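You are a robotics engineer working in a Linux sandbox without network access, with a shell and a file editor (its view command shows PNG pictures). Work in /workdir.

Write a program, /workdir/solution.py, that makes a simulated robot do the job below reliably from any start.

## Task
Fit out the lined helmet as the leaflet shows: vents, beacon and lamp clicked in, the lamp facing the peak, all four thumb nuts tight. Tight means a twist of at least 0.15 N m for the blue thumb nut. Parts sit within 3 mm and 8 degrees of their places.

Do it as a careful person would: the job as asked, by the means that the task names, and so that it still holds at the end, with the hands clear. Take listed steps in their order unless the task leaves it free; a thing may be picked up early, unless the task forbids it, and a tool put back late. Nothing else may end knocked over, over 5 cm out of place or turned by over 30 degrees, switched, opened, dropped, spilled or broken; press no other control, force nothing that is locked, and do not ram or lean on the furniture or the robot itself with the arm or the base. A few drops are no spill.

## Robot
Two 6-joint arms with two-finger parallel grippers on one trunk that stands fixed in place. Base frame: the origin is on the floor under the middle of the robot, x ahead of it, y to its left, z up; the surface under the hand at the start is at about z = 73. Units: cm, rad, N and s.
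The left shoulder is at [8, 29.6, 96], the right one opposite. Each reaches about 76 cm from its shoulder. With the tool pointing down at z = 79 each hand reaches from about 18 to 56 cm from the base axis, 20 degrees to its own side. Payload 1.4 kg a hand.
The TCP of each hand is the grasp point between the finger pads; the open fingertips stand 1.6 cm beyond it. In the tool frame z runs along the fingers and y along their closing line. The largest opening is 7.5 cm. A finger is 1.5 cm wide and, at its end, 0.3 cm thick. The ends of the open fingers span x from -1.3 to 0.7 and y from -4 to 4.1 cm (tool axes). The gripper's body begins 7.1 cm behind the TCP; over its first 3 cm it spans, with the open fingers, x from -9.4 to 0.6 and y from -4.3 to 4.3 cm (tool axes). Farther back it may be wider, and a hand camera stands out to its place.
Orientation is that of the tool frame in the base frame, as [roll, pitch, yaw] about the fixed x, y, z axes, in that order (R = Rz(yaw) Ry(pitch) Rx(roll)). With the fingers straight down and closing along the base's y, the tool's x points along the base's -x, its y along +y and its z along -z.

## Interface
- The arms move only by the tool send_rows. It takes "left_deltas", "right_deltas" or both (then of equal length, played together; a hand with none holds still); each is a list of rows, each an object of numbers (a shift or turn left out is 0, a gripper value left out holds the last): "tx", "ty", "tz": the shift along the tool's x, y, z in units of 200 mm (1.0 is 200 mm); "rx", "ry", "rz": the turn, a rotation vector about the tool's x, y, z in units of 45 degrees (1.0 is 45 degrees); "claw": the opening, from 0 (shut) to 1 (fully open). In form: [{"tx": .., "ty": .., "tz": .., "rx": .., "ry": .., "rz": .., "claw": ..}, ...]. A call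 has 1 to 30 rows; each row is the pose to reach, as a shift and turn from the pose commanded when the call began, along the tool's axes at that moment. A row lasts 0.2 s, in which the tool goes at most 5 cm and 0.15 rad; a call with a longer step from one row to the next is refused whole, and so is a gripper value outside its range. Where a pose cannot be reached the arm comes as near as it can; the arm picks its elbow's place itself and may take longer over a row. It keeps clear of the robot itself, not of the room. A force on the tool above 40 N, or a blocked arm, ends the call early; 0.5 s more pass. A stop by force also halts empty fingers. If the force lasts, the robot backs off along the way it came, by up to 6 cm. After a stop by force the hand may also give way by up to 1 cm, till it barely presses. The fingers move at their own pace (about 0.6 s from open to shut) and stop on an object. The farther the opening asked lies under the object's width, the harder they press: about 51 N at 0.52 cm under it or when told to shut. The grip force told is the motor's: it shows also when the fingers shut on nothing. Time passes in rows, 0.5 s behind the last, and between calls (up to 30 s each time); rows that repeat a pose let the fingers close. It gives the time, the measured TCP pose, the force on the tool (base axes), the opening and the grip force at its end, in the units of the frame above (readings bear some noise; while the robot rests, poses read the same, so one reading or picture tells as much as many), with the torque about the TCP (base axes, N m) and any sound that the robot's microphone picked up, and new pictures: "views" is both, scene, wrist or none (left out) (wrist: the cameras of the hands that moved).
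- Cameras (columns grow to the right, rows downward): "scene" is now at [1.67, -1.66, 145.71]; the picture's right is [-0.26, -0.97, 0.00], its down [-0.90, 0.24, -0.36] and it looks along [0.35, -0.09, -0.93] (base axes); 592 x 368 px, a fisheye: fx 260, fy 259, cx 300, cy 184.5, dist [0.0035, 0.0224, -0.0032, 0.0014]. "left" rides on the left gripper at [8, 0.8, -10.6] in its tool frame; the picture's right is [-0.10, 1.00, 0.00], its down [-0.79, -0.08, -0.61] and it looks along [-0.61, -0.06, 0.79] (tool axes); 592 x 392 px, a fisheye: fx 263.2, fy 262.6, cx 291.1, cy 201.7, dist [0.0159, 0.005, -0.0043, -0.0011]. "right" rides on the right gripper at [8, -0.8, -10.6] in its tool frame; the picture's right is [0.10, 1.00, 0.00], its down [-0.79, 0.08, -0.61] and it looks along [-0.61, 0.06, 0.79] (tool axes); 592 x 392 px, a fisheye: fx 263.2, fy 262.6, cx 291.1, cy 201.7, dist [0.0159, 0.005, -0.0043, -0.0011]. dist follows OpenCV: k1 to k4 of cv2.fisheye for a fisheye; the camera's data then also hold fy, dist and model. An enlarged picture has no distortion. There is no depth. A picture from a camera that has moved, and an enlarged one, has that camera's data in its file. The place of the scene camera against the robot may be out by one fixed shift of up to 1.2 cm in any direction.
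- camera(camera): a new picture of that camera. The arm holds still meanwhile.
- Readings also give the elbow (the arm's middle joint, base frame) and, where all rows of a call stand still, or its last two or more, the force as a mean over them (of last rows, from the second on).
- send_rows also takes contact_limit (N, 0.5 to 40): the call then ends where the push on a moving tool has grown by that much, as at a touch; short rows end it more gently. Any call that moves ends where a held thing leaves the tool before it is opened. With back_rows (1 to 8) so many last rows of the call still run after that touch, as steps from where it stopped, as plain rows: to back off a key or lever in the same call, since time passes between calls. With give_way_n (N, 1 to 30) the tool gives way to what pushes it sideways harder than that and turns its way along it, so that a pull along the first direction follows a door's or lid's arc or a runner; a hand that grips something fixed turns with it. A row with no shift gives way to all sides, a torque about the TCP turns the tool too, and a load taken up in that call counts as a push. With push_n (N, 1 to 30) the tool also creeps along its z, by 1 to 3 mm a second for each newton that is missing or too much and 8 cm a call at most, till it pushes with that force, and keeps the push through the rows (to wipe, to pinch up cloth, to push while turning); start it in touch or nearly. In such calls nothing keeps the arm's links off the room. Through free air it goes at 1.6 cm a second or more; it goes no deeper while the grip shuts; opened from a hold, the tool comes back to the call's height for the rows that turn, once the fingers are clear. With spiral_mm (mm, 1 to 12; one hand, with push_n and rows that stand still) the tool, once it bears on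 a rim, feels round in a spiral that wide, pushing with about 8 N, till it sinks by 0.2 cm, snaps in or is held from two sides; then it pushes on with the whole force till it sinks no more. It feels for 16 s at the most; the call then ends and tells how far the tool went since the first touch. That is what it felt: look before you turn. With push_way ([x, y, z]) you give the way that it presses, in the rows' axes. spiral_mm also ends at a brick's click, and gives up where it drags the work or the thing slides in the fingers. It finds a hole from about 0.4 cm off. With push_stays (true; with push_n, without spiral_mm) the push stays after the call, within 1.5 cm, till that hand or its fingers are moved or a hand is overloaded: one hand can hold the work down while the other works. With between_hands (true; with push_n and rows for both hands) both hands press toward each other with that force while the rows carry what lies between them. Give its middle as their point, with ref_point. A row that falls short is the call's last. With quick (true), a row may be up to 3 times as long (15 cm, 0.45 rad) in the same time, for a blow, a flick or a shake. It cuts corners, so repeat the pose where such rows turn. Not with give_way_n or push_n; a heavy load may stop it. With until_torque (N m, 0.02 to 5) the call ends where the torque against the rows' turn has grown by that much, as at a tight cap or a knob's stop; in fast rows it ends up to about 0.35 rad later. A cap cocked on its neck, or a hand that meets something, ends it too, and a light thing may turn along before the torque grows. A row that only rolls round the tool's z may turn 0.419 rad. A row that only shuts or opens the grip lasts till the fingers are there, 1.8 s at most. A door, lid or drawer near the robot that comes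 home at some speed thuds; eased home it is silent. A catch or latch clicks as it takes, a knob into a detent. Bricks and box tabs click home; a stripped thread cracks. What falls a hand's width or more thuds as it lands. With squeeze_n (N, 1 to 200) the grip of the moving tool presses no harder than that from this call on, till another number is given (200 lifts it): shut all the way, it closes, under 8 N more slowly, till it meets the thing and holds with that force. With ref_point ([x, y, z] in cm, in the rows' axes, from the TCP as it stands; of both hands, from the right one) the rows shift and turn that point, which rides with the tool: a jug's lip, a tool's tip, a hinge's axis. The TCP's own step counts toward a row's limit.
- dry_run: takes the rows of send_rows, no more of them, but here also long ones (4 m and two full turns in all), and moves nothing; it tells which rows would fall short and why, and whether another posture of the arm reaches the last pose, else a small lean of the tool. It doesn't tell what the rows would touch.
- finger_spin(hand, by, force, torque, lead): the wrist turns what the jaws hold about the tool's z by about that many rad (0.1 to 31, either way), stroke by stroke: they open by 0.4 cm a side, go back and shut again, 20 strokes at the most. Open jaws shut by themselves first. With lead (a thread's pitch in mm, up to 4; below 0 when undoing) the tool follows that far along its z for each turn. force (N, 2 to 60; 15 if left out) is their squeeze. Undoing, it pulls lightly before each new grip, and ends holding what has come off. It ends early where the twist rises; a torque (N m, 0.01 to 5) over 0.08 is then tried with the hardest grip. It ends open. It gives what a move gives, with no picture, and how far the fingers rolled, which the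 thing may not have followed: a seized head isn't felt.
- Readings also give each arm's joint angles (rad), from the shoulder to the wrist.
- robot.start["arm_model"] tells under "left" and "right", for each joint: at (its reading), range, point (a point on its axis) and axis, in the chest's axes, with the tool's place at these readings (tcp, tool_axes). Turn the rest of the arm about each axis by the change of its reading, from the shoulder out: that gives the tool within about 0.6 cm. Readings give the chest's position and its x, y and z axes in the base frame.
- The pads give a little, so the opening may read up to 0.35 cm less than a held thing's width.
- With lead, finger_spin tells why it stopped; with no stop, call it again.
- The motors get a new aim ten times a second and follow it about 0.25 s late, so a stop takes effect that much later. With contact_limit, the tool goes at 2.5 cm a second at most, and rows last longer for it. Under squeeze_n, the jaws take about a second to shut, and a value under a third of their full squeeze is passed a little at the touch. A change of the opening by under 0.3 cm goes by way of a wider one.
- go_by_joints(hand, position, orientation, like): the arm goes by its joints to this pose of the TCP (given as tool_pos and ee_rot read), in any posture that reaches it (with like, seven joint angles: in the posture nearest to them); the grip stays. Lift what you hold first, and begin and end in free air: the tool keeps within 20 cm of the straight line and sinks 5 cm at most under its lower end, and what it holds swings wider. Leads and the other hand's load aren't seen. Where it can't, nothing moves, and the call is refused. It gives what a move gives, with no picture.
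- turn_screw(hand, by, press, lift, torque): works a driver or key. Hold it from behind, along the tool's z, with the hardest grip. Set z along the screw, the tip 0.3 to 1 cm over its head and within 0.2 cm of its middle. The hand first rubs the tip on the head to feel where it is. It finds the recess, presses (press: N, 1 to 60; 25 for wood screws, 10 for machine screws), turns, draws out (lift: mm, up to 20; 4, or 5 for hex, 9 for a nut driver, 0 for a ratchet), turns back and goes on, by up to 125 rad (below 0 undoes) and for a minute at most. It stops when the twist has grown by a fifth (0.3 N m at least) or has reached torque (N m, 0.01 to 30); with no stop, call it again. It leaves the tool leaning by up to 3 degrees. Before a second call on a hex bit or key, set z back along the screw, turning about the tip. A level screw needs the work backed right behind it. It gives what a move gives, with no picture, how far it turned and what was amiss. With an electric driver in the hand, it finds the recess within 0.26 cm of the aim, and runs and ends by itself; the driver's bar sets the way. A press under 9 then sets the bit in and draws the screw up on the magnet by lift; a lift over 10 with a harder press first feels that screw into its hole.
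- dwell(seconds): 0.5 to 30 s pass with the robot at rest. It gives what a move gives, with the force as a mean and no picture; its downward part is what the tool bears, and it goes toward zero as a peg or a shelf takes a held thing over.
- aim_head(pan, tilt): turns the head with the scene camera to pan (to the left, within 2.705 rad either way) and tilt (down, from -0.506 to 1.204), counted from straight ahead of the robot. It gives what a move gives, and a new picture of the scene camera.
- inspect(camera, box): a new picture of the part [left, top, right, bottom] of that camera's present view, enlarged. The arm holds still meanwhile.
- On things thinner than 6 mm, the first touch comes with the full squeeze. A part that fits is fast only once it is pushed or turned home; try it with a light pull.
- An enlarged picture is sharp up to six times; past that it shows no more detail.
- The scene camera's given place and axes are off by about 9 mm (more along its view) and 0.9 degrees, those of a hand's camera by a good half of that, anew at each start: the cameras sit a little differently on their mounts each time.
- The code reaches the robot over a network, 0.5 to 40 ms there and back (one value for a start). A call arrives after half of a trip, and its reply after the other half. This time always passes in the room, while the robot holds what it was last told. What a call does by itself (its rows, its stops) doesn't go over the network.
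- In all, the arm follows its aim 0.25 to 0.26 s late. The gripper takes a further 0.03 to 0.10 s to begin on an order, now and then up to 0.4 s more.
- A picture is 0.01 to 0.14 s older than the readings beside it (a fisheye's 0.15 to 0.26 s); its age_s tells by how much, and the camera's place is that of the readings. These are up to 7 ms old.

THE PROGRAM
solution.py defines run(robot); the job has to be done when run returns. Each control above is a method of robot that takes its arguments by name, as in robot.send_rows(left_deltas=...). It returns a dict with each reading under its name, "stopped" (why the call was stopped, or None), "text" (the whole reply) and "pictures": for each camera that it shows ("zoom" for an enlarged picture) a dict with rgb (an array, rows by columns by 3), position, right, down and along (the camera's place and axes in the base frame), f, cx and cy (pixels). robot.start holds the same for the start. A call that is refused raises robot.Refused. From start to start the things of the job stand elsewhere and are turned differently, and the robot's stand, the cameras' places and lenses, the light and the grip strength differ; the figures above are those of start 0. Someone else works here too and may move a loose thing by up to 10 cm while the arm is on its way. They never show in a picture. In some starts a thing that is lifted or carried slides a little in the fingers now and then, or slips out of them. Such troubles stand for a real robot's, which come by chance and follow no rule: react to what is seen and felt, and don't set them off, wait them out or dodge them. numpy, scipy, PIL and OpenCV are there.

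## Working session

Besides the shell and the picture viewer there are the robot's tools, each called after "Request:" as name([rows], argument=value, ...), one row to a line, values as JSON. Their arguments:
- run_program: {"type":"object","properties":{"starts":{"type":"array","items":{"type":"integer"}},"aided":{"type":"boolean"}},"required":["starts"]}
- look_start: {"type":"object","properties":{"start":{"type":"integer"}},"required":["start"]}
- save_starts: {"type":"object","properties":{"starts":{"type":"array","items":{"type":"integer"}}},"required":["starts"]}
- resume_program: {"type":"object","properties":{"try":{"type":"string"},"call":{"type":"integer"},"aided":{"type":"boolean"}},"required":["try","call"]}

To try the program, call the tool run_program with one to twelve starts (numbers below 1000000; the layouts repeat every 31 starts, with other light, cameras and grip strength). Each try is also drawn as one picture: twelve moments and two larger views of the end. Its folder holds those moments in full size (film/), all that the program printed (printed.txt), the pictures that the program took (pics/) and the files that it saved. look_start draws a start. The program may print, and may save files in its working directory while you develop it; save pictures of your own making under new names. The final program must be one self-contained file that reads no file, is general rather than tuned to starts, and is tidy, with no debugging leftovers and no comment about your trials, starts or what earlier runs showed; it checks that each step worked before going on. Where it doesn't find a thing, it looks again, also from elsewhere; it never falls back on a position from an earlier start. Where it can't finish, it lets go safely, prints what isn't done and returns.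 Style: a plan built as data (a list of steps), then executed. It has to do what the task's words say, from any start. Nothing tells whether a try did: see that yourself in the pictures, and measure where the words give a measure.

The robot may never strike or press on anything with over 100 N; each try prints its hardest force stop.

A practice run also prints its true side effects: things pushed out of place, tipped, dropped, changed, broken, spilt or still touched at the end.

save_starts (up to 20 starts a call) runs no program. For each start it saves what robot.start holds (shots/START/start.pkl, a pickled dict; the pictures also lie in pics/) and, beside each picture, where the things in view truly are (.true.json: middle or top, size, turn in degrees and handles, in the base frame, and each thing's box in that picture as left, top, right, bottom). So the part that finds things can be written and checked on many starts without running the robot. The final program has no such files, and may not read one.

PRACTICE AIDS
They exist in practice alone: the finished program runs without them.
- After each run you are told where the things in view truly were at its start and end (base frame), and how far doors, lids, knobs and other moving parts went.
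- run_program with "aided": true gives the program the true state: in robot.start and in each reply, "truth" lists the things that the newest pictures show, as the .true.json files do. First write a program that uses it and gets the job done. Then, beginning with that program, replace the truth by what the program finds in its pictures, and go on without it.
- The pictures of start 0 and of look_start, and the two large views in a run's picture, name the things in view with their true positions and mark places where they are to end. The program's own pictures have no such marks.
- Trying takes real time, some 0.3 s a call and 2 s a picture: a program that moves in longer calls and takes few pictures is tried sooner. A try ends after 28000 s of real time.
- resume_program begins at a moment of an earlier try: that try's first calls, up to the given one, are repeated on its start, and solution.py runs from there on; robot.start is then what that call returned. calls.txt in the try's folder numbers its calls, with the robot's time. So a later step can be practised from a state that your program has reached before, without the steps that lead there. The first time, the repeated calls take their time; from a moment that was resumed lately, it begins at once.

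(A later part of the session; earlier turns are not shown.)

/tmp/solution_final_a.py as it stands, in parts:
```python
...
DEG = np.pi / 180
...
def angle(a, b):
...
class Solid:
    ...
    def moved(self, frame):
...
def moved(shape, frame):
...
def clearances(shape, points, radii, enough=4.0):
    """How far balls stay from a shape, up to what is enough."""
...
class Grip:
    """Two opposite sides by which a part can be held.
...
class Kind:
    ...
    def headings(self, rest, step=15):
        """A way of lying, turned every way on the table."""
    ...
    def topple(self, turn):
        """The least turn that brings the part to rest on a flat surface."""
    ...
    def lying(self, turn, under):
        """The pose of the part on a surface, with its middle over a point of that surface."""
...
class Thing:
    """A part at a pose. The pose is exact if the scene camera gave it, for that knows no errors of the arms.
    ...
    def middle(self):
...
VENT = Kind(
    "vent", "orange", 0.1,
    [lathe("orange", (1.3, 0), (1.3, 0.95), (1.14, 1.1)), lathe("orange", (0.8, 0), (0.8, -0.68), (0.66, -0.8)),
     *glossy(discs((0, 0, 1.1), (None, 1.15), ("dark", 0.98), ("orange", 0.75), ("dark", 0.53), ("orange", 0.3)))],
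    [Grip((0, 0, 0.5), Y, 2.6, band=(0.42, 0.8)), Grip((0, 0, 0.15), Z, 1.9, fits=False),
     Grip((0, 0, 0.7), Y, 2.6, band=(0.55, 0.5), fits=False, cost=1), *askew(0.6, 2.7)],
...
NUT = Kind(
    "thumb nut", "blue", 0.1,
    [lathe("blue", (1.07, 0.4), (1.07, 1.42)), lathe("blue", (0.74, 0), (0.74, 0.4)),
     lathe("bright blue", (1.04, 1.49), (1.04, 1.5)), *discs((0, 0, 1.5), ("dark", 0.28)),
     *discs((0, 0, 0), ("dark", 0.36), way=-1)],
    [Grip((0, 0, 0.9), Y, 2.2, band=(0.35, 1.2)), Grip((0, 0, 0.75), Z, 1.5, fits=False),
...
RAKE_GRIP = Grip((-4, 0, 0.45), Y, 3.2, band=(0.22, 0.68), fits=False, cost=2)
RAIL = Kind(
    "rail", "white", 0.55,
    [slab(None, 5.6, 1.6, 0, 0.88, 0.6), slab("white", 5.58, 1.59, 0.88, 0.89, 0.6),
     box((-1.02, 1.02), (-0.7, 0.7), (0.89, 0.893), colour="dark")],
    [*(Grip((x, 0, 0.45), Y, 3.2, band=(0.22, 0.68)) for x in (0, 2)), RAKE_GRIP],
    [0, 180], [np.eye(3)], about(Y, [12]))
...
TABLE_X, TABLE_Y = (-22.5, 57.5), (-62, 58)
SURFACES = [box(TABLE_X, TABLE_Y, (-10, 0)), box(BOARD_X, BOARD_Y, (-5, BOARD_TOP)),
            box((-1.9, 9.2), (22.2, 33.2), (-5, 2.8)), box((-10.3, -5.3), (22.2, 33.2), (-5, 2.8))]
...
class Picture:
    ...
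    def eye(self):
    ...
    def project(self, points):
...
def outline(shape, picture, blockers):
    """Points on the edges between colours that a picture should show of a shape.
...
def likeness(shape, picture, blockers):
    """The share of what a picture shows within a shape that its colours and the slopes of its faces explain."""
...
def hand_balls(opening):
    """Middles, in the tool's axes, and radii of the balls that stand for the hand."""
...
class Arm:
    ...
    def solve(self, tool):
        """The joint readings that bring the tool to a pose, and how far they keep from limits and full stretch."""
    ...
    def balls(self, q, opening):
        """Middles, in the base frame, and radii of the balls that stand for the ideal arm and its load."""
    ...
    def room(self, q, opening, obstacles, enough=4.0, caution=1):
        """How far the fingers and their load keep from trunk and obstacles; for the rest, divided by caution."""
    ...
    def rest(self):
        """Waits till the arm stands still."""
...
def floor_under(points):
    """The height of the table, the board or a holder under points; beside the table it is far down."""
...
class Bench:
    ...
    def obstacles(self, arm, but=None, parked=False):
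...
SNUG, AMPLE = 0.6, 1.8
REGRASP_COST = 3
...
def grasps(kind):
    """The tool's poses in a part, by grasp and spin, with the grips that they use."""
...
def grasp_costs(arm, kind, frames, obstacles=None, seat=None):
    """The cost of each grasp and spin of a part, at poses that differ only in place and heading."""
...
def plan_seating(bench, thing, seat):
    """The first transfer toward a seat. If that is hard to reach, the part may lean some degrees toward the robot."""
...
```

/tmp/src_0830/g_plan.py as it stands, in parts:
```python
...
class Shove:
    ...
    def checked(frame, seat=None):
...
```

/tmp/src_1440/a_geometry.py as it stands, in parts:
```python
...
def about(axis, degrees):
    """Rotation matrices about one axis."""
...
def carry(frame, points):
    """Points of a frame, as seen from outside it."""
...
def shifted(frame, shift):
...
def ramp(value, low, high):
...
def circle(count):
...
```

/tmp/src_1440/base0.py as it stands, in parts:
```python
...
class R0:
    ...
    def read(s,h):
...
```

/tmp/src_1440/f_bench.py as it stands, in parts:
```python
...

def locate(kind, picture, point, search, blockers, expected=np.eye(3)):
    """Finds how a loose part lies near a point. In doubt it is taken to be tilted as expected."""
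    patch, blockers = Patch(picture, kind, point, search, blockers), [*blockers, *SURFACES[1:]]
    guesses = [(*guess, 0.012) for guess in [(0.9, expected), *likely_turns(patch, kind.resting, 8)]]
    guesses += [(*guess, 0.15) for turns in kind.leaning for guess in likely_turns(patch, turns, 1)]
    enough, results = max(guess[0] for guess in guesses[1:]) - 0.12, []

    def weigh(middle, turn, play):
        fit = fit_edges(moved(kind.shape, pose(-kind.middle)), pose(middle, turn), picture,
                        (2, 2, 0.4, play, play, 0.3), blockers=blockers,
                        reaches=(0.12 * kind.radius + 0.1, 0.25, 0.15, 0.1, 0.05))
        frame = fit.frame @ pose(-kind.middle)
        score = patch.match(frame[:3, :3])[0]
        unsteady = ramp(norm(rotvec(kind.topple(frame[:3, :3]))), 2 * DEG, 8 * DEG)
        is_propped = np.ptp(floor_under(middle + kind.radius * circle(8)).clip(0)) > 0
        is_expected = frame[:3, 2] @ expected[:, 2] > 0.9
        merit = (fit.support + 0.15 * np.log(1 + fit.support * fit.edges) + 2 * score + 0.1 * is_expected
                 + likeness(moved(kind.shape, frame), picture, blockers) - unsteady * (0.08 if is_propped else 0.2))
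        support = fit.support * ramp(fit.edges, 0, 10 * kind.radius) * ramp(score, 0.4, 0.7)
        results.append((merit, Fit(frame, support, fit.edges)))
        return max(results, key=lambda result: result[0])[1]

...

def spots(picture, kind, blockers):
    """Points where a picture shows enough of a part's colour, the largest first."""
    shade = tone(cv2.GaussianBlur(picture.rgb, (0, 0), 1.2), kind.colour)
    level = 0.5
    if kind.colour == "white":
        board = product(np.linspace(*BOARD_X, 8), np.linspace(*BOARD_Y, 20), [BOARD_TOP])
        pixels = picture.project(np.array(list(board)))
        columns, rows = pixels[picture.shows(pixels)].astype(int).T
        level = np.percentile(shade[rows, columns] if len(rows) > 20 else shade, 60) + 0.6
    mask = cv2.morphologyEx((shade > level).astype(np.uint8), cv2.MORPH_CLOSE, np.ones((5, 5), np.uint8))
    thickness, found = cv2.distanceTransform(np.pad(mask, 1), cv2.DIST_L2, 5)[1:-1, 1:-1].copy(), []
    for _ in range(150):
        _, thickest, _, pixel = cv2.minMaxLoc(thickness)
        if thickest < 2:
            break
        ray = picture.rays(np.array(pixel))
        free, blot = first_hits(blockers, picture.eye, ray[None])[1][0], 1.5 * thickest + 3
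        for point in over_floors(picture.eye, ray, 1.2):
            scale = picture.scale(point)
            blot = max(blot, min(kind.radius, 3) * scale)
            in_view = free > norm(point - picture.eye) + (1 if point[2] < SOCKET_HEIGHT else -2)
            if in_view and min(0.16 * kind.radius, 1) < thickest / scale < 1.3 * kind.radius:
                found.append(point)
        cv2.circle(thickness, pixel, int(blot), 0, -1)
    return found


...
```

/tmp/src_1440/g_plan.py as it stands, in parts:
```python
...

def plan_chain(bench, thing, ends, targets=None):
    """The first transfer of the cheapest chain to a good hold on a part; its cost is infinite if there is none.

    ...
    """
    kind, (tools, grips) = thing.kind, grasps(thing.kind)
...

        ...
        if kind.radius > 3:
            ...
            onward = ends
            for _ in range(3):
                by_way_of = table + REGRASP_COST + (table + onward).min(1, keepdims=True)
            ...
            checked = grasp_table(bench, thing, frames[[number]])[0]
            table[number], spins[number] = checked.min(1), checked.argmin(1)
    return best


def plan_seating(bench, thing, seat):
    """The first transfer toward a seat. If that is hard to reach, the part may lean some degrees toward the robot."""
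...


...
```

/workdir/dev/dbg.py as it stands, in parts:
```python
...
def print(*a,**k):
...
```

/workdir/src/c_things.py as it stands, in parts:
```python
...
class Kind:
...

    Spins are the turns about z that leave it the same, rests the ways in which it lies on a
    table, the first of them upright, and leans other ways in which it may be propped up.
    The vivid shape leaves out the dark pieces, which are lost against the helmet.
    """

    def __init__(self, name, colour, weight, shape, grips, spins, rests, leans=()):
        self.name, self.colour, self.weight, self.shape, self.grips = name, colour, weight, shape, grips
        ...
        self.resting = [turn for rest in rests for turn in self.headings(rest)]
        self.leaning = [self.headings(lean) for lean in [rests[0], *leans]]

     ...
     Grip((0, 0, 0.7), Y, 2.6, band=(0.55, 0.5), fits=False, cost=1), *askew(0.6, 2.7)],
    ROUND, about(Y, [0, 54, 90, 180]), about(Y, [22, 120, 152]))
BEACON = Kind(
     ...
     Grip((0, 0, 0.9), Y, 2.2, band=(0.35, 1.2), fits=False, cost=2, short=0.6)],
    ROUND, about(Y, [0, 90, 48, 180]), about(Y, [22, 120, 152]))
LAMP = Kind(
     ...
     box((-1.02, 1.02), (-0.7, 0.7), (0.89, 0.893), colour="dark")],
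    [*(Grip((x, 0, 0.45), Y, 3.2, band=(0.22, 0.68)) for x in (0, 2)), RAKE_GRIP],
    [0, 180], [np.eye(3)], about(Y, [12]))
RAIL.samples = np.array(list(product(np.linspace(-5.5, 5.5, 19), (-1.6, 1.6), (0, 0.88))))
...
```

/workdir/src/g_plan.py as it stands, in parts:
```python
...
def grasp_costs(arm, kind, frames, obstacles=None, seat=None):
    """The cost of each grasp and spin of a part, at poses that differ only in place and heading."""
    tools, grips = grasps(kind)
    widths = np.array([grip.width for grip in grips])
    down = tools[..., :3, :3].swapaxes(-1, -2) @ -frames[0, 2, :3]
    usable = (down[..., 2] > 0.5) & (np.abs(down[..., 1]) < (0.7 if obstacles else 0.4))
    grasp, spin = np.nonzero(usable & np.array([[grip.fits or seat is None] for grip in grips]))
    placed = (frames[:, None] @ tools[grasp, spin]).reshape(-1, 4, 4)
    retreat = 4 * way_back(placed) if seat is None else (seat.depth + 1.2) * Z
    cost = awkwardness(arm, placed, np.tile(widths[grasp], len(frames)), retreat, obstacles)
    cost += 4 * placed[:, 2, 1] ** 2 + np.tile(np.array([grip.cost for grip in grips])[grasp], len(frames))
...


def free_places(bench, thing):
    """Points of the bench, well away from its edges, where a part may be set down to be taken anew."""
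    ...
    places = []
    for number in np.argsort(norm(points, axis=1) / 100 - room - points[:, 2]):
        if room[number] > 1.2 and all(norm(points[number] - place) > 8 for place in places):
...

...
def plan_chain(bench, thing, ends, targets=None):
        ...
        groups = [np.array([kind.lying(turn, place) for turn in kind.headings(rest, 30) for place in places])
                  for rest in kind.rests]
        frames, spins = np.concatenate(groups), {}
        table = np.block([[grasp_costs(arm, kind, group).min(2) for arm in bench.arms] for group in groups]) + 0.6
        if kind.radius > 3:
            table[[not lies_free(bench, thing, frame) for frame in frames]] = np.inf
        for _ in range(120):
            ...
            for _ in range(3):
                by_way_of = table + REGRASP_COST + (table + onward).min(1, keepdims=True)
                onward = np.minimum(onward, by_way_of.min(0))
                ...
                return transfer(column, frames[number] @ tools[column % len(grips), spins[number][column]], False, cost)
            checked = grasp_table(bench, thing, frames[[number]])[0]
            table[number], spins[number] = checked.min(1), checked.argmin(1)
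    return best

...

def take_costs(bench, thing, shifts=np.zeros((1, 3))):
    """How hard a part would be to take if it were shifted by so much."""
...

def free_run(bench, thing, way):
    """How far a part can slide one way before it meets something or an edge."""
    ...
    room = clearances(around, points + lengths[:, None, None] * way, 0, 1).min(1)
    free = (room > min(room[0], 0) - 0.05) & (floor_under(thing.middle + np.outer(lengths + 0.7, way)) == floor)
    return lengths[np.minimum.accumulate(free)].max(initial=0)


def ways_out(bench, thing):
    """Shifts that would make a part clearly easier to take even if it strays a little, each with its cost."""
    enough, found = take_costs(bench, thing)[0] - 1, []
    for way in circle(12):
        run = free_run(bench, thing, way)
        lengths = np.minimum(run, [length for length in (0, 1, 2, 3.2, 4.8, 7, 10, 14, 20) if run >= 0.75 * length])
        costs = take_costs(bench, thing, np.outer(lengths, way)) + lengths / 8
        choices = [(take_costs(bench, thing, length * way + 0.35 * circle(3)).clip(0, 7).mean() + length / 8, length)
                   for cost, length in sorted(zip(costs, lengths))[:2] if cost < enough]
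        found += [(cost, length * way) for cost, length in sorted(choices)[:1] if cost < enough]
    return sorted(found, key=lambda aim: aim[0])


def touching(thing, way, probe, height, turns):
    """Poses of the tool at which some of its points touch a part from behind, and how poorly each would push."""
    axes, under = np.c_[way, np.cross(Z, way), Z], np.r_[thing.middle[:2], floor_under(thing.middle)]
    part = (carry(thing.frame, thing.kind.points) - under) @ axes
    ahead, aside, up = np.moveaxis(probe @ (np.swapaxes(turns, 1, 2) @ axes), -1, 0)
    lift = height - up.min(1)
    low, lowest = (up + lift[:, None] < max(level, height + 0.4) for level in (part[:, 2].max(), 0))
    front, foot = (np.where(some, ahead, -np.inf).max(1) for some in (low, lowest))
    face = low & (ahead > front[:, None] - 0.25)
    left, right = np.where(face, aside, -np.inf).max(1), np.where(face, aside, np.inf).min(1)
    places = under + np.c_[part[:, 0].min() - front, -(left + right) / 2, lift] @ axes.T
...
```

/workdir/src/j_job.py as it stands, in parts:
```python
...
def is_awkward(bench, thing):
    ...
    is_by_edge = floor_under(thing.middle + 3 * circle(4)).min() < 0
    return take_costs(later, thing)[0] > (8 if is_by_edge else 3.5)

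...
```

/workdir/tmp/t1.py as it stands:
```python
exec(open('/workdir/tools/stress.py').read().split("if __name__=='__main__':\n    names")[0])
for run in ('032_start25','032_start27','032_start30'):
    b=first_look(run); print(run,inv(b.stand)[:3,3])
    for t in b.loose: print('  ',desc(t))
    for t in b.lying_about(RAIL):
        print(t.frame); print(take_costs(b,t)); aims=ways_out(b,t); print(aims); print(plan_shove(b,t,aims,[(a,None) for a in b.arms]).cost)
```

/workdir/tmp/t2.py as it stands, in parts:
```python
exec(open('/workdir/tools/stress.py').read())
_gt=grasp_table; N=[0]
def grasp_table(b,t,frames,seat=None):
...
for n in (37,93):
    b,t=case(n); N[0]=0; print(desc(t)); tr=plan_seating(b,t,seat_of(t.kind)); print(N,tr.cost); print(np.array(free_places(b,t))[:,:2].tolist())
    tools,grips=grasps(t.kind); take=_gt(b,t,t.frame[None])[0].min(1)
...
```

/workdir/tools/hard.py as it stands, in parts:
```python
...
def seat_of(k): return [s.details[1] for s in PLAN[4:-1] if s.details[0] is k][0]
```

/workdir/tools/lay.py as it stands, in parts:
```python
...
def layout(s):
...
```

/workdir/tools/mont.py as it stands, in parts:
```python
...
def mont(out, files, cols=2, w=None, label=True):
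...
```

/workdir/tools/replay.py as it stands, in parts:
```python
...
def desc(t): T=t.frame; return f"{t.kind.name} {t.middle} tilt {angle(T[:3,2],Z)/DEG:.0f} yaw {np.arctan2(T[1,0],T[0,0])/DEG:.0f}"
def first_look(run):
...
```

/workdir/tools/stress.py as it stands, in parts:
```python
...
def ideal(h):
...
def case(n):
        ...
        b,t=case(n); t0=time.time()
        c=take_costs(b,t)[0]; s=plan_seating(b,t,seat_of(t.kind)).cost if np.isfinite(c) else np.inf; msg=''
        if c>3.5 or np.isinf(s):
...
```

```bash
cd /workdir && export OMP_NUM_THREADS=1 && grep -n "def carry" -A6 src/a_geometry.py && grep -n "take_costs" src/*.py dev/*.py tools/*.py | cut -c1-140; python3 - <<'EOF'
import sys; sys.path.insert(0,'tools'); from ed import sub
sub('c',("""    [*(Grip((x, 0, 0.45), Y, 3.2, band=(0.22, 0.68)) for x in (0, 2)), RAKE_GRIP],
    [0, 180], [np.eye(3)], about(Y, [12]))""","""    [*(Grip((x, 0, 0.45), Y, 3.2, band=(0.22, 0.68)) for x in (0, 2)), RAKE_GRIP,
     Grip((0, 0, 0.6), Y, 3.2, band=(0.46, 0.42), fits=False, cost=1)],
    [0, 180], [np.eye(3)], [about(Y, 12), about(X, 25)])"""))
sub('g',('''    """The cost of each grasp and spin of a part, at poses that differ only in place and heading."""
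''','''    """The cost of each grasp and spin of a part, at poses that differ only in place and heading.

    Without obstacles, the hand only keeps clear of a flat surface that the part lies on.
    """
'''),
("""(0.7 if obstacles else 0.4))
""","""(0.7 if obstacles else 0.4))
    if not obstacles:
        lowest = carry(frames[0] @ tools, hand_balls(widths[:, None] + SNUG)[0])[..., 2].min(-1)
        usable &= lowest > carry(frames[0], kind.points)[:, 2].min() + 0.1
"""),
('''def free_places(bench, thing):''','''def brink(points):
    """How near points are to the open edges of the table, from 0 to 1."""
    return ramp((points[..., :2] - (TABLE_X[0], TABLE_Y[0])).min(-1), 12.5, 7.5)


def free_places(bench, thing):'''),
("norm(points, axis=1) / 100 - room - points[:, 2])","norm(points, axis=1) / 100 + brink(points) - room - points[:, 2])"),
("""for group in groups]) + 0.6
""","""for group in groups]) + 0.6
        detour = REGRASP_COST + 2 * brink(frames[:, None, :3, 3])
"""),
("table + REGRASP_COST + (table","table + detour + (table"),
(('def take_costs','def free_run'),'''def take_costs(bench, thing, frames):
    """How hard a part would be to take at some poses."""
    return grasp_table(bench, thing, frames).min((1, 2))


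'''),
("""    free = (room > min(room[0], 0) - 0.05) & (floor_under(thing.middle + np.outer(lengths + 0.7, way)) == floor)
""","""    near, far = (floor_under(thing.middle + np.outer(lengths + ahead, way)) for ahead in (0.7, 2))
    free = (room > min(room[0], 0) - 0.05) & (near == floor) & (far >= 0)
"""),
(('def ways_out','def touching'),'''def ways_out(bench, thing):
    """Shifts that would make a part clearly easier to take even if it strays a little, each with its cost.

    A part that is propped up comes to lie flat on its way.
    """
    kind, turn = thing.kind, thing.frame[:3, :3]
    flat = kind.lying(kind.topple(turn) @ turn, thing.foot)
    enough, found = take_costs(bench, thing, thing.frame[None])[0] - 1, []

    def costs_at(shifts):
        return take_costs(bench, thing, shifted(flat, shifts))

    for way in circle(12):
        run = free_run(bench, thing, way)
        lengths = np.minimum(run, [length for length in (1, 2, 3.2, 4.8, 7, 10, 14, 20) if run >= 0.75 * length])
        costs = costs_at(np.outer(lengths, way)) + lengths / 8 if len(lengths) else []
        choices = [(costs_at(length * way + 0.35 * circle(3)).clip(0, 7).mean() + length / 8, length)
                   for cost, length in sorted(zip(costs, lengths))[:2] if cost < enough]
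        found += [(cost, length * way) for cost, length in sorted(choices)[:1] if cost < enough]
    return sorted(found, key=lambda aim: aim[0])


'''),
("axes, under = np.c_[way, np.cross(Z, way), Z], np.r_[thing.middle[:2], floor_under(thing.middle)]","axes, under = np.c_[way, np.cross(Z, way), Z], ground_point(thing)"),
("thing.foot","ground_point(thing)"),
('''def free_run(bench''','''def ground_point(thing):
    return np.r_[thing.middle[:2], floor_under(thing.middle)]


def free_run(bench'''))
sub('j',("take_costs(later, thing)[0]","take_costs(later, thing, thing.frame[None])[0]"))
sub('tools/stress.py',("take_costs(b,t)[0]","take_costs(b,t,t.frame[None])[0]"))
sub('tmp/t1.py',("take_costs(b,t)","take_costs(b,t,t.frame[None]),plan_seating(b,t,seat_of(RAIL)).cost"),('.read().split("if __name__==\'__main__\':\\n    names")[0]','.read()'),("    for t in b.loose: print('  ',desc(t))\n",""),("print(t.frame)","print(desc(t))"))
EOF
time python3 tmp/t2.py | cut -c1-250; python3 tmp/t1.py
```

```text
53:def carry(frame, points):
54-    """Points of a frame, as seen from outside it."""
55-    points = np.asarray(points, float)
56-    if points.ndim == 1:
57-        return frame[..., :3, :3] @ points + frame[..., :3, 3]
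58-    return points @ np.swapaxes(frame[..., :3, :3], -1, -2) + frame[..., None, :3, 3]
59-
src/g_plan.py:225:def take_costs(bench, thing, shifts=np.zeros((1, 3))):
src/g_plan.py:242:    enough, found = take_costs(bench, thing)[0] - 1, []
src/g_plan.py:246:        costs = take_costs(bench, thing, np.outer(lengths, way)) + lengths / 8
src/g_plan.py:247:        choices = [(take_costs(bench, thing, length * way + 0.35 * circle(3)).clip(0, 7).mean() + length / 8, length)
src/j_job.py:55:    return take_costs(later, thing)[0] > (8 if is_by_edge else 3.5)
tools/stress.py:15:        c=take_costs(b,t)[0]; s=plan_seating(b,t,seat_of(t.kind)).cost if np.isfinite(c) else np.inf; msg=''
vent [11.49 10.8   2.16] tilt 180 yaw 160
    8 vent [ -5.  -22.5   2.5] tilt 90 yaw -120 2.0000667788628863e-12 95
    16 vent [-10.  -15.    2.5] tilt 90 yaw -60 2.0001778011653485e-12 151
    24 vent [ 2.5 17.5  2.5] tilt 90 yaw 60 0.012119921877099317 34
    32 vent [ 0.  40.   1.3] tilt 90 yaw -30 2.0001778011653485e-12 95
    40 vent [-10.  -30.    2.5] tilt 90 yaw -60 2.0001778011653485e-12 139
    48 vent [ 10.  -22.5   2.5] tilt 90 yaw -30 2.0001778011653485e-12 66
    56 vent [10.  40.   1.3] tilt 90 yaw 0 2.0001778011653485e-12 50
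    64 vent [ 2.5  17.5   2.16] tilt 180 yaw 180 0.5087500000019984 33
    72 vent [-10.   -30.     2.16] tilt 180 yaw 180 0.5087500000019984 70
[75] 11.762701211576964
[[2.5, 17.5], [2.5, -17.5], [-10.0, 15.0], [-10.0, -15.0], [-5.0, -22.5], [10.0, -22.5], [2.5, -27.5], [-10.0, -30.0], [10.0, -32.5], [-2.5, -35.0], [-15.0, 2.5], [-15.0, -7.5], [-15.0, 22.5], [-15.0, -22.5], [-15.0, 32.5], [-15.0, -37.5], [0.0, 40.0
[(0, 0, 130, 1.6), (0, 0, 135, 1.2), (0, 0, 140, 1.2), (0, 0, 145, 1.9), (0, 0, 150, 1.3), (0, 0, 155, 1.5), (0, 0, 170, 1.1), (0, 0, 175, 0.7), (0, 0, 180, 0.5), (0, 0, 175, 0.6), (0, 0, 170, 0.5), (0, 0, 165, 0.5), (0, 0, 160, 0.6), (0, 0, 155, 0.6
beacon [13.8  33.94  1.73] tilt 144 yaw -179
[5] inf
[[-10.0, 15.0], [-10.0, -15.0], [5.0, 17.5], [5.0, -17.5], [-2.5, -22.5], [5.0, -27.5], [-10.0, -27.5], [-2.5, -32.5], [0.0, 40.0], [10.0, 40.0], [-10.0, 40.0], [12.5, -42.5], [0.0, -45.0], [-10.0, -45.0], [5.0, 47.5], [-5.0, 47.5], [7.5, -50.0], [-5
[(0, 0, 160, 1.8), (0, 0, 165, 0.6), (0, 0, 170, 0.5), (0, 0, 175, 1.1), (0, 1, 157, 4.3), (0, 1, 161, 3.3), (0, 1, 165, 3.9), (0, 1, 157, 3.0), (0, 1, 161, 2.0), (0, 1, 165, 1.9), (0, 1, 168, 2.0), (0, 1, 169, 2.7), (0, 2, 151, 4.1), (0, 2, 154, 3.9
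032_start25 [41.47 -1.53 72.98]
rail [  1.46 -41.25   1.11] tilt 24 yaw 0
[2.84] 7.842357294515931
[(1.1106887696999328, array([-0., -2.,  0.])), (1.1699996155529866, array([-1.6 , -2.77,  0.  ])), (1.1699996155529866, array([ 1.6 , -2.77,  0.  ])), (1.3699996155529868, array([ 4.16, -2.4 ,  0.  ])), (1.3699996155529996, array([-4.16, -2.4 ,  0.  ]))]
4.646062499868352
032_start27 [ 47.52 -10.93  72.48]
rail [-18.89 -29.4    1.14] tilt 23 yaw 90
[2.52] 7.536264018251969
[(1.153332744047638, array([-1.73, -1.  ,  0.  ])), (1.153332744047677, array([-1.73,  1.  ,  0.  ])), (1.2506851349188592, array([-1.5,  0. ,  0. ])), (1.345842032556974, array([-1.6 , -2.77,  0.  ])), (1.3458420325570177, array([-1.6 ,  2.77,  0.  ]))]
3.5464366718550906
032_start30 [42.31  7.13 71.75]
rail [-18.43 -19.77   1.64] tilt 1 yaw 96
[0.66] 0.7105691655705233
[]
inf
real	0m8.895s
user	0m7.961s
sys	0m0.792s
```

```bash
cd /workdir && export OMP_NUM_THREADS=1 && cat > tmp/t2.py <<'EOF'
src=open('/workdir/src/g_plan.py').read()
exec(open('/workdir/tools/stress.py').read())
s=src[src.index('def plan_chain'):src.index('def plan_seating')].replace("            table[number], spins","""            c2=(table+onward)[number].argmin(); d=lambda c:(c//len(grips),[g is grips[c%len(grips)] for g in kind.grips].index(True),round(angle(tools[c%len(grips),0,:3,2],-Z)/DEG),round(tools[c%len(grips),0,2,0],2),round(table[number,c],1),round(checked.min(1)[c],1))
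            if _%5==0: print(_,round(cost,2),desc(Thing(kind,frames[number])),d(column),d(c2),round(onward[c2],1))
            table[number], spins""").replace("for _ in range(3)","for _k in range(3)")
exec(s)
for n in (37,):
    b,t=case(n); print(desc(t)); tr=plan_seating(b,t,seat_of(t.kind)); print(tr.cost)
EOF
python3 tmp/t2.py
```

```text
vent [11.49 10.8   2.16] tilt 180 yaw 160
0 8.47 vent [  2.5 -17.5   2.5] tilt 90 yaw -120 (0, 0, 145, -0.57, 1.1, inf) (1, 0, 55, 0.82, 0.8, 0.2) 2.6
5 8.47 vent [ -5.  -22.5   2.5] tilt 90 yaw -90 (0, 0, 145, -0.57, 1.1, inf) (1, 0, 55, 0.82, 0.8, 0.2) 2.6
10 8.51 vent [-10.  -15.    2.5] tilt 90 yaw -60 (0, 0, 145, -0.57, 1.1, inf) (1, 0, 55, 0.82, 0.8, 0.2) 2.6
15 9.83 vent [-10.   15.    2.5] tilt 90 yaw -60 (0, 0, 145, -0.57, 1.9, inf) (1, 0, 30, 0.5, 1.1, inf) 2.7
20 10.33 vent [-10.   40.    1.3] tilt 90 yaw 90 (0, 0, 145, -0.57, 1.1, inf) (0, 0, 70, -0.94, 0.7, inf) 4.6
25 10.33 vent [ -2.5 -35.    2.5] tilt 90 yaw -30 (0, 0, 145, -0.57, 1.1, inf) (1, 0, 70, -0.94, 0.7, 0.1) 4.6
30 10.33 vent [  2.5 -27.5   2.5] tilt 90 yaw -30 (0, 0, 145, -0.57, 1.1, inf) (1, 0, 75, -0.97, 0.6, 0.0) 4.6
35 10.38 vent [  2.5 -17.5   2.5] tilt 90 yaw 0 (0, 0, 145, -0.57, 1.1, inf) (1, 0, 85, -1.0, 0.6, 0.0) 4.7
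40 10.42 vent [ 10.  -32.5   2.5] tilt 90 yaw -90 (0, 0, 145, -0.57, 3.0, inf) (1, 0, 55, 0.82, 0.8, 0.2) 2.6
45 10.44 vent [-15.   -7.5   2.5] tilt 90 yaw -120 (0, 0, 145, -0.57, 1.1, inf) (1, 0, 55, 0.82, 0.8, inf) 2.6
50 10.49 vent [10.  40.   1.3] tilt 90 yaw 0 (0, 0, 145, -0.57, 1.1, inf) (0, 0, 95, -1.0, 0.6, 0.0) 4.8
55 10.64 vent [-15.  -22.5   2.5] tilt 90 yaw -90 (0, 0, 145, -0.57, 1.1, inf) (1, 0, 55, 0.82, 1.0, 0.4) 2.6
60 11.12 vent [-10.   -15.     2.16] tilt 180 yaw 180 (0, 0, 180, 0.0, 0.6, 0.5) (1, 0, 125, 0.82, 1.1, inf) 6.0
65 11.4 vent [-15.    2.5   2.5] tilt 90 yaw -90 (0, 0, 145, -0.57, 2.0, inf) (1, 0, 55, 0.82, 0.8, 0.5) 2.6
11.762701211576964
```

```bash
cd /workdir && export OMP_NUM_THREADS=1 && cat > tmp/t3.py <<'EOF'
exec(open('/workdir/tools/stress.py').read())
b,t=case(37); tools,grips=grasps(VENT); arm=b.arms[0]
g=[c for c in range(len(grips)) if grips[c] is VENT.grips[0] and round(angle(tools[c,0,:3,2],-Z)/DEG)==145 and tools[c,0,2,0]<0][0]
for place in [(2.5,-17.5,1.2),(-10,40,0),(-10,15,1.2)]:
  for turn in VENT.headings(VENT.rests[2],30):
    F=VENT.lying(turn,np.array(place)); c=grasp_costs(arm,VENT,F[None])[0,g]; s=c.argmin()
    if c[s]<2:
        T=F@tools[g,s]; q,sl=arm.solve(T); P,r=arm.balls(q,3.2); W=carry(arm.stand,P)
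        ob=b.obstacles(arm,t,True); gaps=np.array([clearances([o],W,r) for o in ob]); o,k=np.unravel_index(gaps.argmin(),gaps.shape)
        print(place,desc(Thing(VENT,F)),round(c[s],2),T[2,:3],'obst',o,len(ob),'ball',k,len(r),round(gaps.min(),2))
EOF
python3 tmp/t3.py
```

```text
(2.5, -17.5, 1.2) vent [  2.5 -17.5   2.5] tilt 90 yaw 0 0.46 [-0.82  0.   -0.57] obst 1 25 ball 84 106 -0.6
(2.5, -17.5, 1.2) vent [  2.5 -17.5   2.5] tilt 90 yaw 30 0.66 [-0.82  0.   -0.57] obst 1 25 ball 84 106 -0.6
(2.5, -17.5, 1.2) vent [  2.5 -17.5   2.5] tilt 90 yaw -120 0.46 [-0.82  0.   -0.57] obst 11 25 ball 96 106 -2.78
(2.5, -17.5, 1.2) vent [  2.5 -17.5   2.5] tilt 90 yaw -90 0.46 [-0.82  0.   -0.57] obst 11 25 ball 85 106 -6.1
(2.5, -17.5, 1.2) vent [  2.5 -17.5   2.5] tilt 90 yaw -60 0.46 [-0.82  0.   -0.57] obst 11 25 ball 85 106 -5.51
(2.5, -17.5, 1.2) vent [  2.5 -17.5   2.5] tilt 90 yaw -30 0.46 [-0.82  0.   -0.57] obst 11 25 ball 98 106 -2.11
(-10, 40, 0) vent [-10.   40.    1.3] tilt 90 yaw 0 0.5 [-0.82  0.   -0.57] obst 0 25 ball 4 106 0.53
(-10, 40, 0) vent [-10.   40.    1.3] tilt 90 yaw 90 0.46 [-0.82  0.   -0.57] obst 3 25 ball 84 106 -2.5
(-10, 40, 0) vent [-10.   40.    1.3] tilt 90 yaw -30 1.21 [-0.82  0.   -0.57] obst 0 25 ball 84 106 -0.28
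(-10, 15, 1.2) vent [-10.   15.    2.5] tilt 90 yaw 30 1.94 [-0.82  0.   -0.57] obst 1 25 ball 4 106 0.53
(-10, 15, 1.2) vent [-10.   15.    2.5] tilt 90 yaw -60 1.32 [-0.82  0.   -0.57] obst 1 25 ball 84 106 -0.56
```

```bash
cd /workdir && export OMP_NUM_THREADS=1 && python3 - <<'EOF'
import sys; sys.path.insert(0,'tools'); from ed import sub
sub('g',("""        lowest = carry(frames[0] @ tools, hand_balls(widths[:, None] + SNUG)[0])[..., 2].min(-1)
""","""        points, radii = hand_balls(widths[:, None] + SNUG)
        lowest = (carry(frames[0] @ tools, points)[..., 2] - radii).min(-1)
"""))
EOF
time python3 tmp/t2.py; cat > tmp/t4.py <<'EOF'
src=open('/workdir/src/f_bench.py').read()
exec(open('/workdir/tools/stress.py').read())
s=src[src.index('def locate'):src.index('def spots')].replace("        results.append(","""        if kind is RAIL: print('   ',round(angle(turn[:,2],Z)/DEG),play,middle,'->',desc(Thing(kind,frame)),'sup',round(fit.support,2),fit.edges,'score',round(score,3),'like',round(likeness(moved(kind.shape, frame), picture, blockers),2),'merit',round(merit,2)); globals()['LAST']=(picture,blockers); globals().setdefault('FR',[]).append((picture,blockers,frame))
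        results.append(""")
exec(s)
b=first_look('032_start30')
import lay; print([t for t in lay.layout(30)[1] if t[0]=='R'])
pickle.dump(0,open('/tmp/x','wb'))
p,bl,fr=[f for f in FR if norm(f[2][:2,3]-(-18.4,-19.8))<2][-1]
im=p.rgb[...,::-1].copy()
for u in p.project(outline(moved(RAIL.shape,fr),p,bl)[0]): cv2.circle(im,tuple(u.round().astype(int)),1,(0,0,255),-1)
cv2.imwrite('/workdir/tmp/r30.png',im)
EOF
python3 tmp/t4.py
```

```text
vent [11.49 10.8   2.16] tilt 180 yaw 160
inf
    0 0.012 [-21.34 -23.33   0.45] -> rail [-22.43 -22.95   0.38] tilt 0 yaw -14 sup 0.09 45 score 0.652 like 0.16 merit 1.89
    0 0.012 [-17.91 -19.98   0.45] -> rail [-18.42 -19.78   1.6 ] tilt 1 yaw 96 sup 0.79 88 score 0.887 like 0.83 merit 4.13
    0 0.15 [-17.91 -19.98   0.45] -> rail [-18.02 -19.95   0.7 ] tilt 21 yaw 95 sup 0.85 86 score 0.896 like 0.8 merit 4.1
    12 0.15 [-18.26 -20.02   1.6 ] -> rail [-18.33 -19.86   1.4 ] tilt 7 yaw 95 sup 0.83 88 score 0.885 like 0.8 merit 4.07
    25 0.15 [-18.1  -19.86   1.08] -> rail [-18.15 -19.84   1.29] tilt 25 yaw -85 sup 0.86 88 score 0.901 like 0.8 merit 4.13
    1 0.15 [-18.42 -19.78   1.6 ] -> rail [-18.4  -19.83   1.63] tilt 5 yaw 95 sup 0.82 88 score 0.884 like 0.81 merit 4.1
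[('R', array([-18.2, -19.8,   1.4]), 26, 96.0)]
real	0m2.725s
user	0m2.033s
sys	0m0.384s
```

```bash
cd /workdir && export OMP_NUM_THREADS=1 && python3 - <<'EOF'
import sys; sys.path.insert(0,'tools'); from ed import sub
sub('g',(("    if not obstacles:\n        points, radii","    grasp, spin = np.nonzero"),""),
("""    Without obstacles, the hand only keeps clear of a flat surface that the part lies on.
""","""    Without obstacles, only the lowest point of the hand is kept off the bench.
"""),
("""    if seat is not None:
        rise""","""    if not obstacles and len(grasp):
        points, radii = hand_balls(widths[grasp] + SNUG)
        points = carry(placed[:len(grasp)], points) - np.outer(radii, Z)
        lowest = carry(frames @ inv(frames[0]), points[range(len(grasp)), points[..., 2].argmin(1)]).reshape(-1, 3)
        cost[lowest[:, 2] < floor_under(lowest) + 0.1] = np.inf
    if seat is not None:
        rise"""))
sub('f',("""        is_expected =""","""        lying = kind.lying(frame[:3, :3], ground_under(fit.frame[:3, 3]))
        sunk = ramp(clearances(SURFACES[1:], carry(lying, kind.points), 0).min(), -0.4, -0.9)
        is_expected ="""),
("+ 2 * score + 0.1 * is_expected","+ 2 * score + 0.1 * (is_expected - sunk)"),
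('''def over_floors(''','''def ground_under(point):
    return np.r_[point[:2], floor_under(point)]


def over_floors('''))
sub('g',(("def ground_point","def free_run"),""),("kind.topple(turn) @ turn, ground_point(thing))","kind.topple(turn) @ turn, ground_under(thing.middle))"),("ground_point(thing)","ground_under(thing.middle)"))
EOF
time python3 tmp/t2.py; python3 tmp/t4.py | tail -4
cat > tmp/t5.py <<'EOF'
exec(open('/workdir/tools/stress.py').read())
_gt=grasp_table; N=[0]
def grasp_table(*a,**k): N[0]+=1; return _gt(*a,**k)
kind={'v':VENT,'n':NUT}[sys.argv[1]]
for h in [(37.5,-10),(37.5,10),(42.5,-5),(42.5,10),(47.5,0),(47.5,-10),(52.5,5),(57.5,-10)]:
    b=ideal(h); t=Thing(kind,kind.lying(about(Y,180),np.array([-2,18 if kind is VENT else -20,1.2]))); b.loose=[t]; out=[]
    for k in range(6):
        N[0]=0; t0=time.time(); tr=plan_seating(b,t,seat_of(kind)); T=t.frame@tr.grasp
        out.append(f"[{tr.cost:.1f} n{N[0]} {time.time()-t0:.0f}s {tr.arm.name[0]} w{tr.width} {angle(T[:3,2],-Z)/DEG*np.sign(T[2,0]):.0f}]")
        if tr.is_last or np.isinf(tr.cost): break
        t.frame=tr.target; out.append(f"({t.middle[0]:.0f},{t.middle[1]:.0f}) t{angle(t.frame[:3,2],Z)/DEG:.0f}")
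    print(h,*out,flush=True)
EOF
(python3 tmp/t5.py v > tmp/o1.txt &) ; python3 tmp/t5.py n; sleep 20; cat tmp/o1.txt
```

```text
vent [11.49 10.8   2.16] tilt 180 yaw 160
0 8.51 vent [-10.  -15.    2.5] tilt 90 yaw -60 (0, 0, 145, -0.57, 1.1, inf) (1, 0, 55, 0.82, 0.8, 0.2) 2.6
5 10.36 vent [-10.  -30.    2.5] tilt 90 yaw -60 (0, 0, 145, -0.57, 1.1, inf) (1, 0, 70, -0.94, 0.7, 0.1) 4.6
10 10.43 vent [-10.   40.    1.3] tilt 90 yaw 0 (0, 0, 145, -0.57, 1.1, inf) (0, 0, 70, -0.94, 0.7, 0.1) 4.6
15 10.69 vent [-10.   15.    2.5] tilt 90 yaw 30 (0, 0, 145, -0.57, 1.4, inf) (0, 0, 70, -0.94, 0.7, 0.1) 4.6
20 11.41 vent [-15.  -22.5   2.5] tilt 90 yaw 30 (0, 0, 130, 0.77, 1.1, inf) (0, 0, 40, 0.64, 1.1, inf) 2.6
25 12.31 vent [-15.   -7.5   2.5] tilt 90 yaw 0 (0, 0, 135, 0.71, 0.9, inf) (0, 0, 70, -0.94, 0.7, inf) 4.6
30 12.31 vent [-10.    40.     0.96] tilt 180 yaw 180 (0, 0, 180, 0.0, 0.6, 0.5) (0, 0, 125, 0.82, 1.1, 1.2) 7.1
12.31802772761969
    12 0.15 [-18.26 -20.02   1.6 ] -> rail [-18.33 -19.86   1.4 ] tilt 7 yaw 95 sup 0.83 88 score 0.885 like 0.8 merit 4.07
    25 0.15 [-18.1  -19.86   1.08] -> rail [-18.15 -19.84   1.29] tilt 25 yaw -85 sup 0.86 88 score 0.901 like 0.8 merit 4.13
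    25 0.15 [-18.15 -19.84   1.29] -> rail [-18.19 -19.82   1.42] tilt 25 yaw -84 sup 0.85 88 score 0.902 like 0.8 merit 4.13
[('R', array([-18.2, -19.8,   1.4]), 26, 96.0)]
(37.5, -10) [7.3 n7 4s r w2.2 -50] (-0,-30) t90 [2.4 n5 0s r w2.2 -30]
(37.5, 10) [6.9 n9 4s r w2.2 -50] (-8,-35) t90 [2.0 n5 0s l w2.2 -35]
(42.5, -5) [7.0 n7 4s r w2.2 -50] (-8,-35) t90 [2.1 n5 0s r w2.2 -35]
(42.5, 10) [7.2 n7 4s r w2.2 -50] (-8,-35) t90 [2.3 n5 0s l w2.2 -40]
(47.5, 0) [7.4 n6 4s r w2.2 -50] (-8,-35) t90 [2.5 n5 0s r w2.2 -35]
(47.5, -10) [8.1 n6 4s r w2.2 -50] (-8,-35) t90 [3.3 n5 4s r w2.2 -30]
(52.5, 5) [8.9 n11 4s l w2.2 -50] (-15,30) t90 [2.0 n5 0s l w2.2 -35]
(57.5, -10) [12.2 n6 4s r w2.2 -50] (-8,-35) t90 [7.0 n7 4s r w2.2 20] (-8,-25) t48 [2.8 n5 0s r w2.2 18]
(37.5, -10) [6.4 n6 3s r w2.6 -50] (-10,-30) t90 [1.9 n5 0s r w2.6 -40]
(37.5, 10) [12.2 n31 5s l w2.6 -0] (-10,40) t180 [10.2 n54 6s l w2.6 -55] (-10,15) t90 [5.5 n32 5s l w2.6 -5] (-10,40) t54 [1.2 n5 0s l w2.6 -44]
(42.5, -5) [6.6 n6 3s r w2.6 -50] (-2,-35) t90 [2.0 n5 0s r w2.6 -40]
(42.5, 10) [11.9 n21 4s l w2.6 -0] (-10,40) t180 [10.1 n33 5s l w2.6 -55] (-10,15) t90 [4.1 n10 3s l w2.6 -20] (-10,40) t54 [1.0 n5 0s l w2.6 30]
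(47.5, 0) [7.4 n6 3s r w2.6 -50] (-2,-35) t90 [2.9 n5 0s r w2.6 -40]
(47.5, -10) [6.4 n6 3s r w2.6 -50] (-10,-30) t90 [1.9 n5 0s r w2.6 -40]
(52.5, 5) [14.4 n7 3s l w2.6 -50] (-15,32) t90 [7.6 n5 2s l w2.6 -50]
(57.5, -10) [11.1 n6 3s l w2.6 -50] (-15,32) t90 [4.6 n5 0s r w2.6 -45]
real	0m5.282s
user	0m4.670s
sys	0m0.588s
```

```bash
cd /workdir && export OMP_NUM_THREADS=1 && python3 - <<'EOF'
import sys; sys.path.insert(0,'tools'); from ed import sub
sub('c',("""    table, the first of them upright, and leans other ways in which it may be propped up.
""","""    table, the first of them upright, and leans other ways in which it may be propped up.
    It may also be let go in a tipping way, from which it sinks the last few degrees into a rest.
"""),
("rests, leans=()):","rests, leans=(), tipping=()):"),
("        self.leaning = ","        self.releases = [*rests, *tipping]\n        self.leaning = "),
("about(Y, [0, 54, 90, 180]), about(Y, [22, 120, 152]))","about(Y, [0, 54, 90, 180]), about(Y, [22, 120, 152]), about(Y, [100]))"),
("about(Y, [0, 90, 48, 180]), about(Y, [22, 120, 152]))","about(Y, [0, 90, 48, 180]), about(Y, [22, 120, 152]), about(Y, [100]))"))
sub('f',('''def over_floors(''','''def at_rest(kind, frame):
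    """The pose that a part sinks into if nothing props it up."""
    return kind.lying(kind.topple(frame[:3, :3]) @ frame[:3, :3], ground_under(carry(frame, kind.middle)))


def over_floors('''))
sub('g',("for rest in kind.rests]","for rest in kind.releases]"),
("""        detour = ""","""        after = [norm(frames - at_rest(kind, frame), axis=(1, 2)).argmin() for frame in frames]
        detour = """),
("(table + onward).min(1, keepdims=True)","(table + onward).min(1)[after, None]"),
("""            checked = grasp_table(bench, thing, frames[[number]])[0]
            table[number], spins[number] = checked.min(1), checked.argmin(1)
""","""            for row in {number, after[number]} - set(spins):
                checked = grasp_table(bench, thing, frames[[row]])[0]
                table[row], spins[row] = checked.min(1), checked.argmin(1)
"""),
("""    kind, turn = thing.kind, thing.frame[:3, :3]
    flat = kind.lying(kind.topple(turn) @ turn, ground_under(thing.middle))
""",""),("shifted(flat, shifts)","shifted(at_rest(thing.kind, thing.frame), shifts)"))
sub('tmp/t5.py',("t.frame=tr.target; out.append(f\"(","T=tr.target@tr.grasp; t.frame=at_rest(kind,tr.target); out.append(f\"put{angle(T[:3,2],-Z)/DEG*np.sign(T[2,0]):.0f} ("))
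EOF
(python3 tmp/t5.py v > tmp/o1.txt &) ; python3 tmp/t5.py n; sleep 15; cat tmp/o1.txt
```

```text
(37.5, -10) [6.5 n9 6s r w2.2 -45] put35 (0,-30) t90 [2.4 n5 0s r w2.2 -30]
(37.5, 10) [6.0 n7 5s r w2.2 -45] put35 (-0,-30) t90 [2.0 n5 0s l w2.2 -35]
(42.5, -5) [6.4 n7 5s r w2.2 -40] put40 (-0,-30) t90 [2.4 n5 0s r w2.2 -30]
(42.5, 10) [6.0 n15 7s r w2.2 -45] put35 (-8,-25) t90 [2.0 n5 0s l w2.2 -35]
(47.5, 0) [6.6 n19 6s r w2.2 -40] put40 (-8,-35) t90 [2.5 n5 0s r w2.2 -35]
(47.5, -10) [6.2 n11 5s r w2.2 -45] put35 (-8,-35) t90 [2.1 n5 0s r w2.2 -35]
(52.5, 5) [7.0 n23 5s r w2.2 -50] put30 (-8,-25) t90 [2.5 n5 0s l w2.2 -40]
(57.5, -10) [11.1 n21 6s r w2.2 -50] put33 (-7,-35) t90 [5.2 n5 0s r w2.2 -45]
(37.5, -10) [5.9 n7 5s r w2.6 -40] put40 (-10,-30) t90 [1.9 n5 0s r w2.6 -40]
(37.5, 10) [8.3 n37 5s l w2.6 -50] put33 (2,-28) t90 [2.8 n5 0s r w2.6 -35]
(42.5, -5) [6.0 n11 4s r w2.6 -45] put35 (-2,-35) t90 [2.0 n5 0s r w2.6 -40]
(42.5, 10) [8.3 n13 4s l w2.6 -50] put30 (-10,40) t90 [3.0 n5 0s l w2.6 -50]
(47.5, 0) [8.1 n9 4s l w2.6 -50] put30 (-10,15) t90 [3.0 n5 0s r w2.6 -40]
(47.5, -10) [5.9 n7 3s r w2.6 -45] put35 (-10,-30) t90 [1.9 n5 0s r w2.6 -40]
(52.5, 5) [11.6 n21 5s l w2.6 -50] put30 (-10,15) t90 [6.4 n5 3s r w2.6 -45]
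(57.5, -10) [8.7 n9 3s r w2.6 -50] put30 (-10,-30) t90 [4.0 n5 0s r w2.6 -45]
```

```bash
cd /workdir && ls runs/032_start26/pics | grep png | sort -n | awk -F_ '$1>=1015 && $1<=1160' | tr '\n' ' '; python3 - <<'EOF'
import glob,sys; sys.path.insert(0,'tools')
F=sorted(glob.glob('runs/032_start26/pics/*.png'),key=lambda f:int(f.split('/')[-1].split('_')[0]))
F=[f for f in F if 1025<=int(f.split('/')[-1].split('_')[0])<=1125]
import subprocess; subprocess.run(['python3','tools/mont.py','tmp/m.jpg','6','300',*F[:30]])
EOF
```

```text
1031_zoom.png 1035_zoom.png 1037_zoom.png 1040_zoom.png 1042_zoom.png 1044_zoom.png 1054_zoom.png 1055_zoom.png 1056_zoom.png 1057_zoom.png 1058_zoom.png 1062_zoom.png 1066_zoom.png 1068_zoom.png 1070_zoom.png 1072_zoom.png 1074_zoom.png 1079_zoom.png 1082_zoom.png 1095_zoom.png 1096_zoom.png 1097_zoom.png 1098_zoom.png 1103_zoom.png 1105_zoom.png 1107_zoom.png 1109_zoom.png 1111_zoom.png 1116_zoom.png 1119_zoom.png 1121_zoom.png 1123_zoom.png 1125_zoom.png 1127_zoom.png 1129_zoom.png 1131_zoom.png 1134_zoom.png 1140_zoom.png 1145_zoom.png 1149_zoom.png 1150_zoom.png 1151_zoom.png 1152_zoom.png 1156_zoom.png 
```

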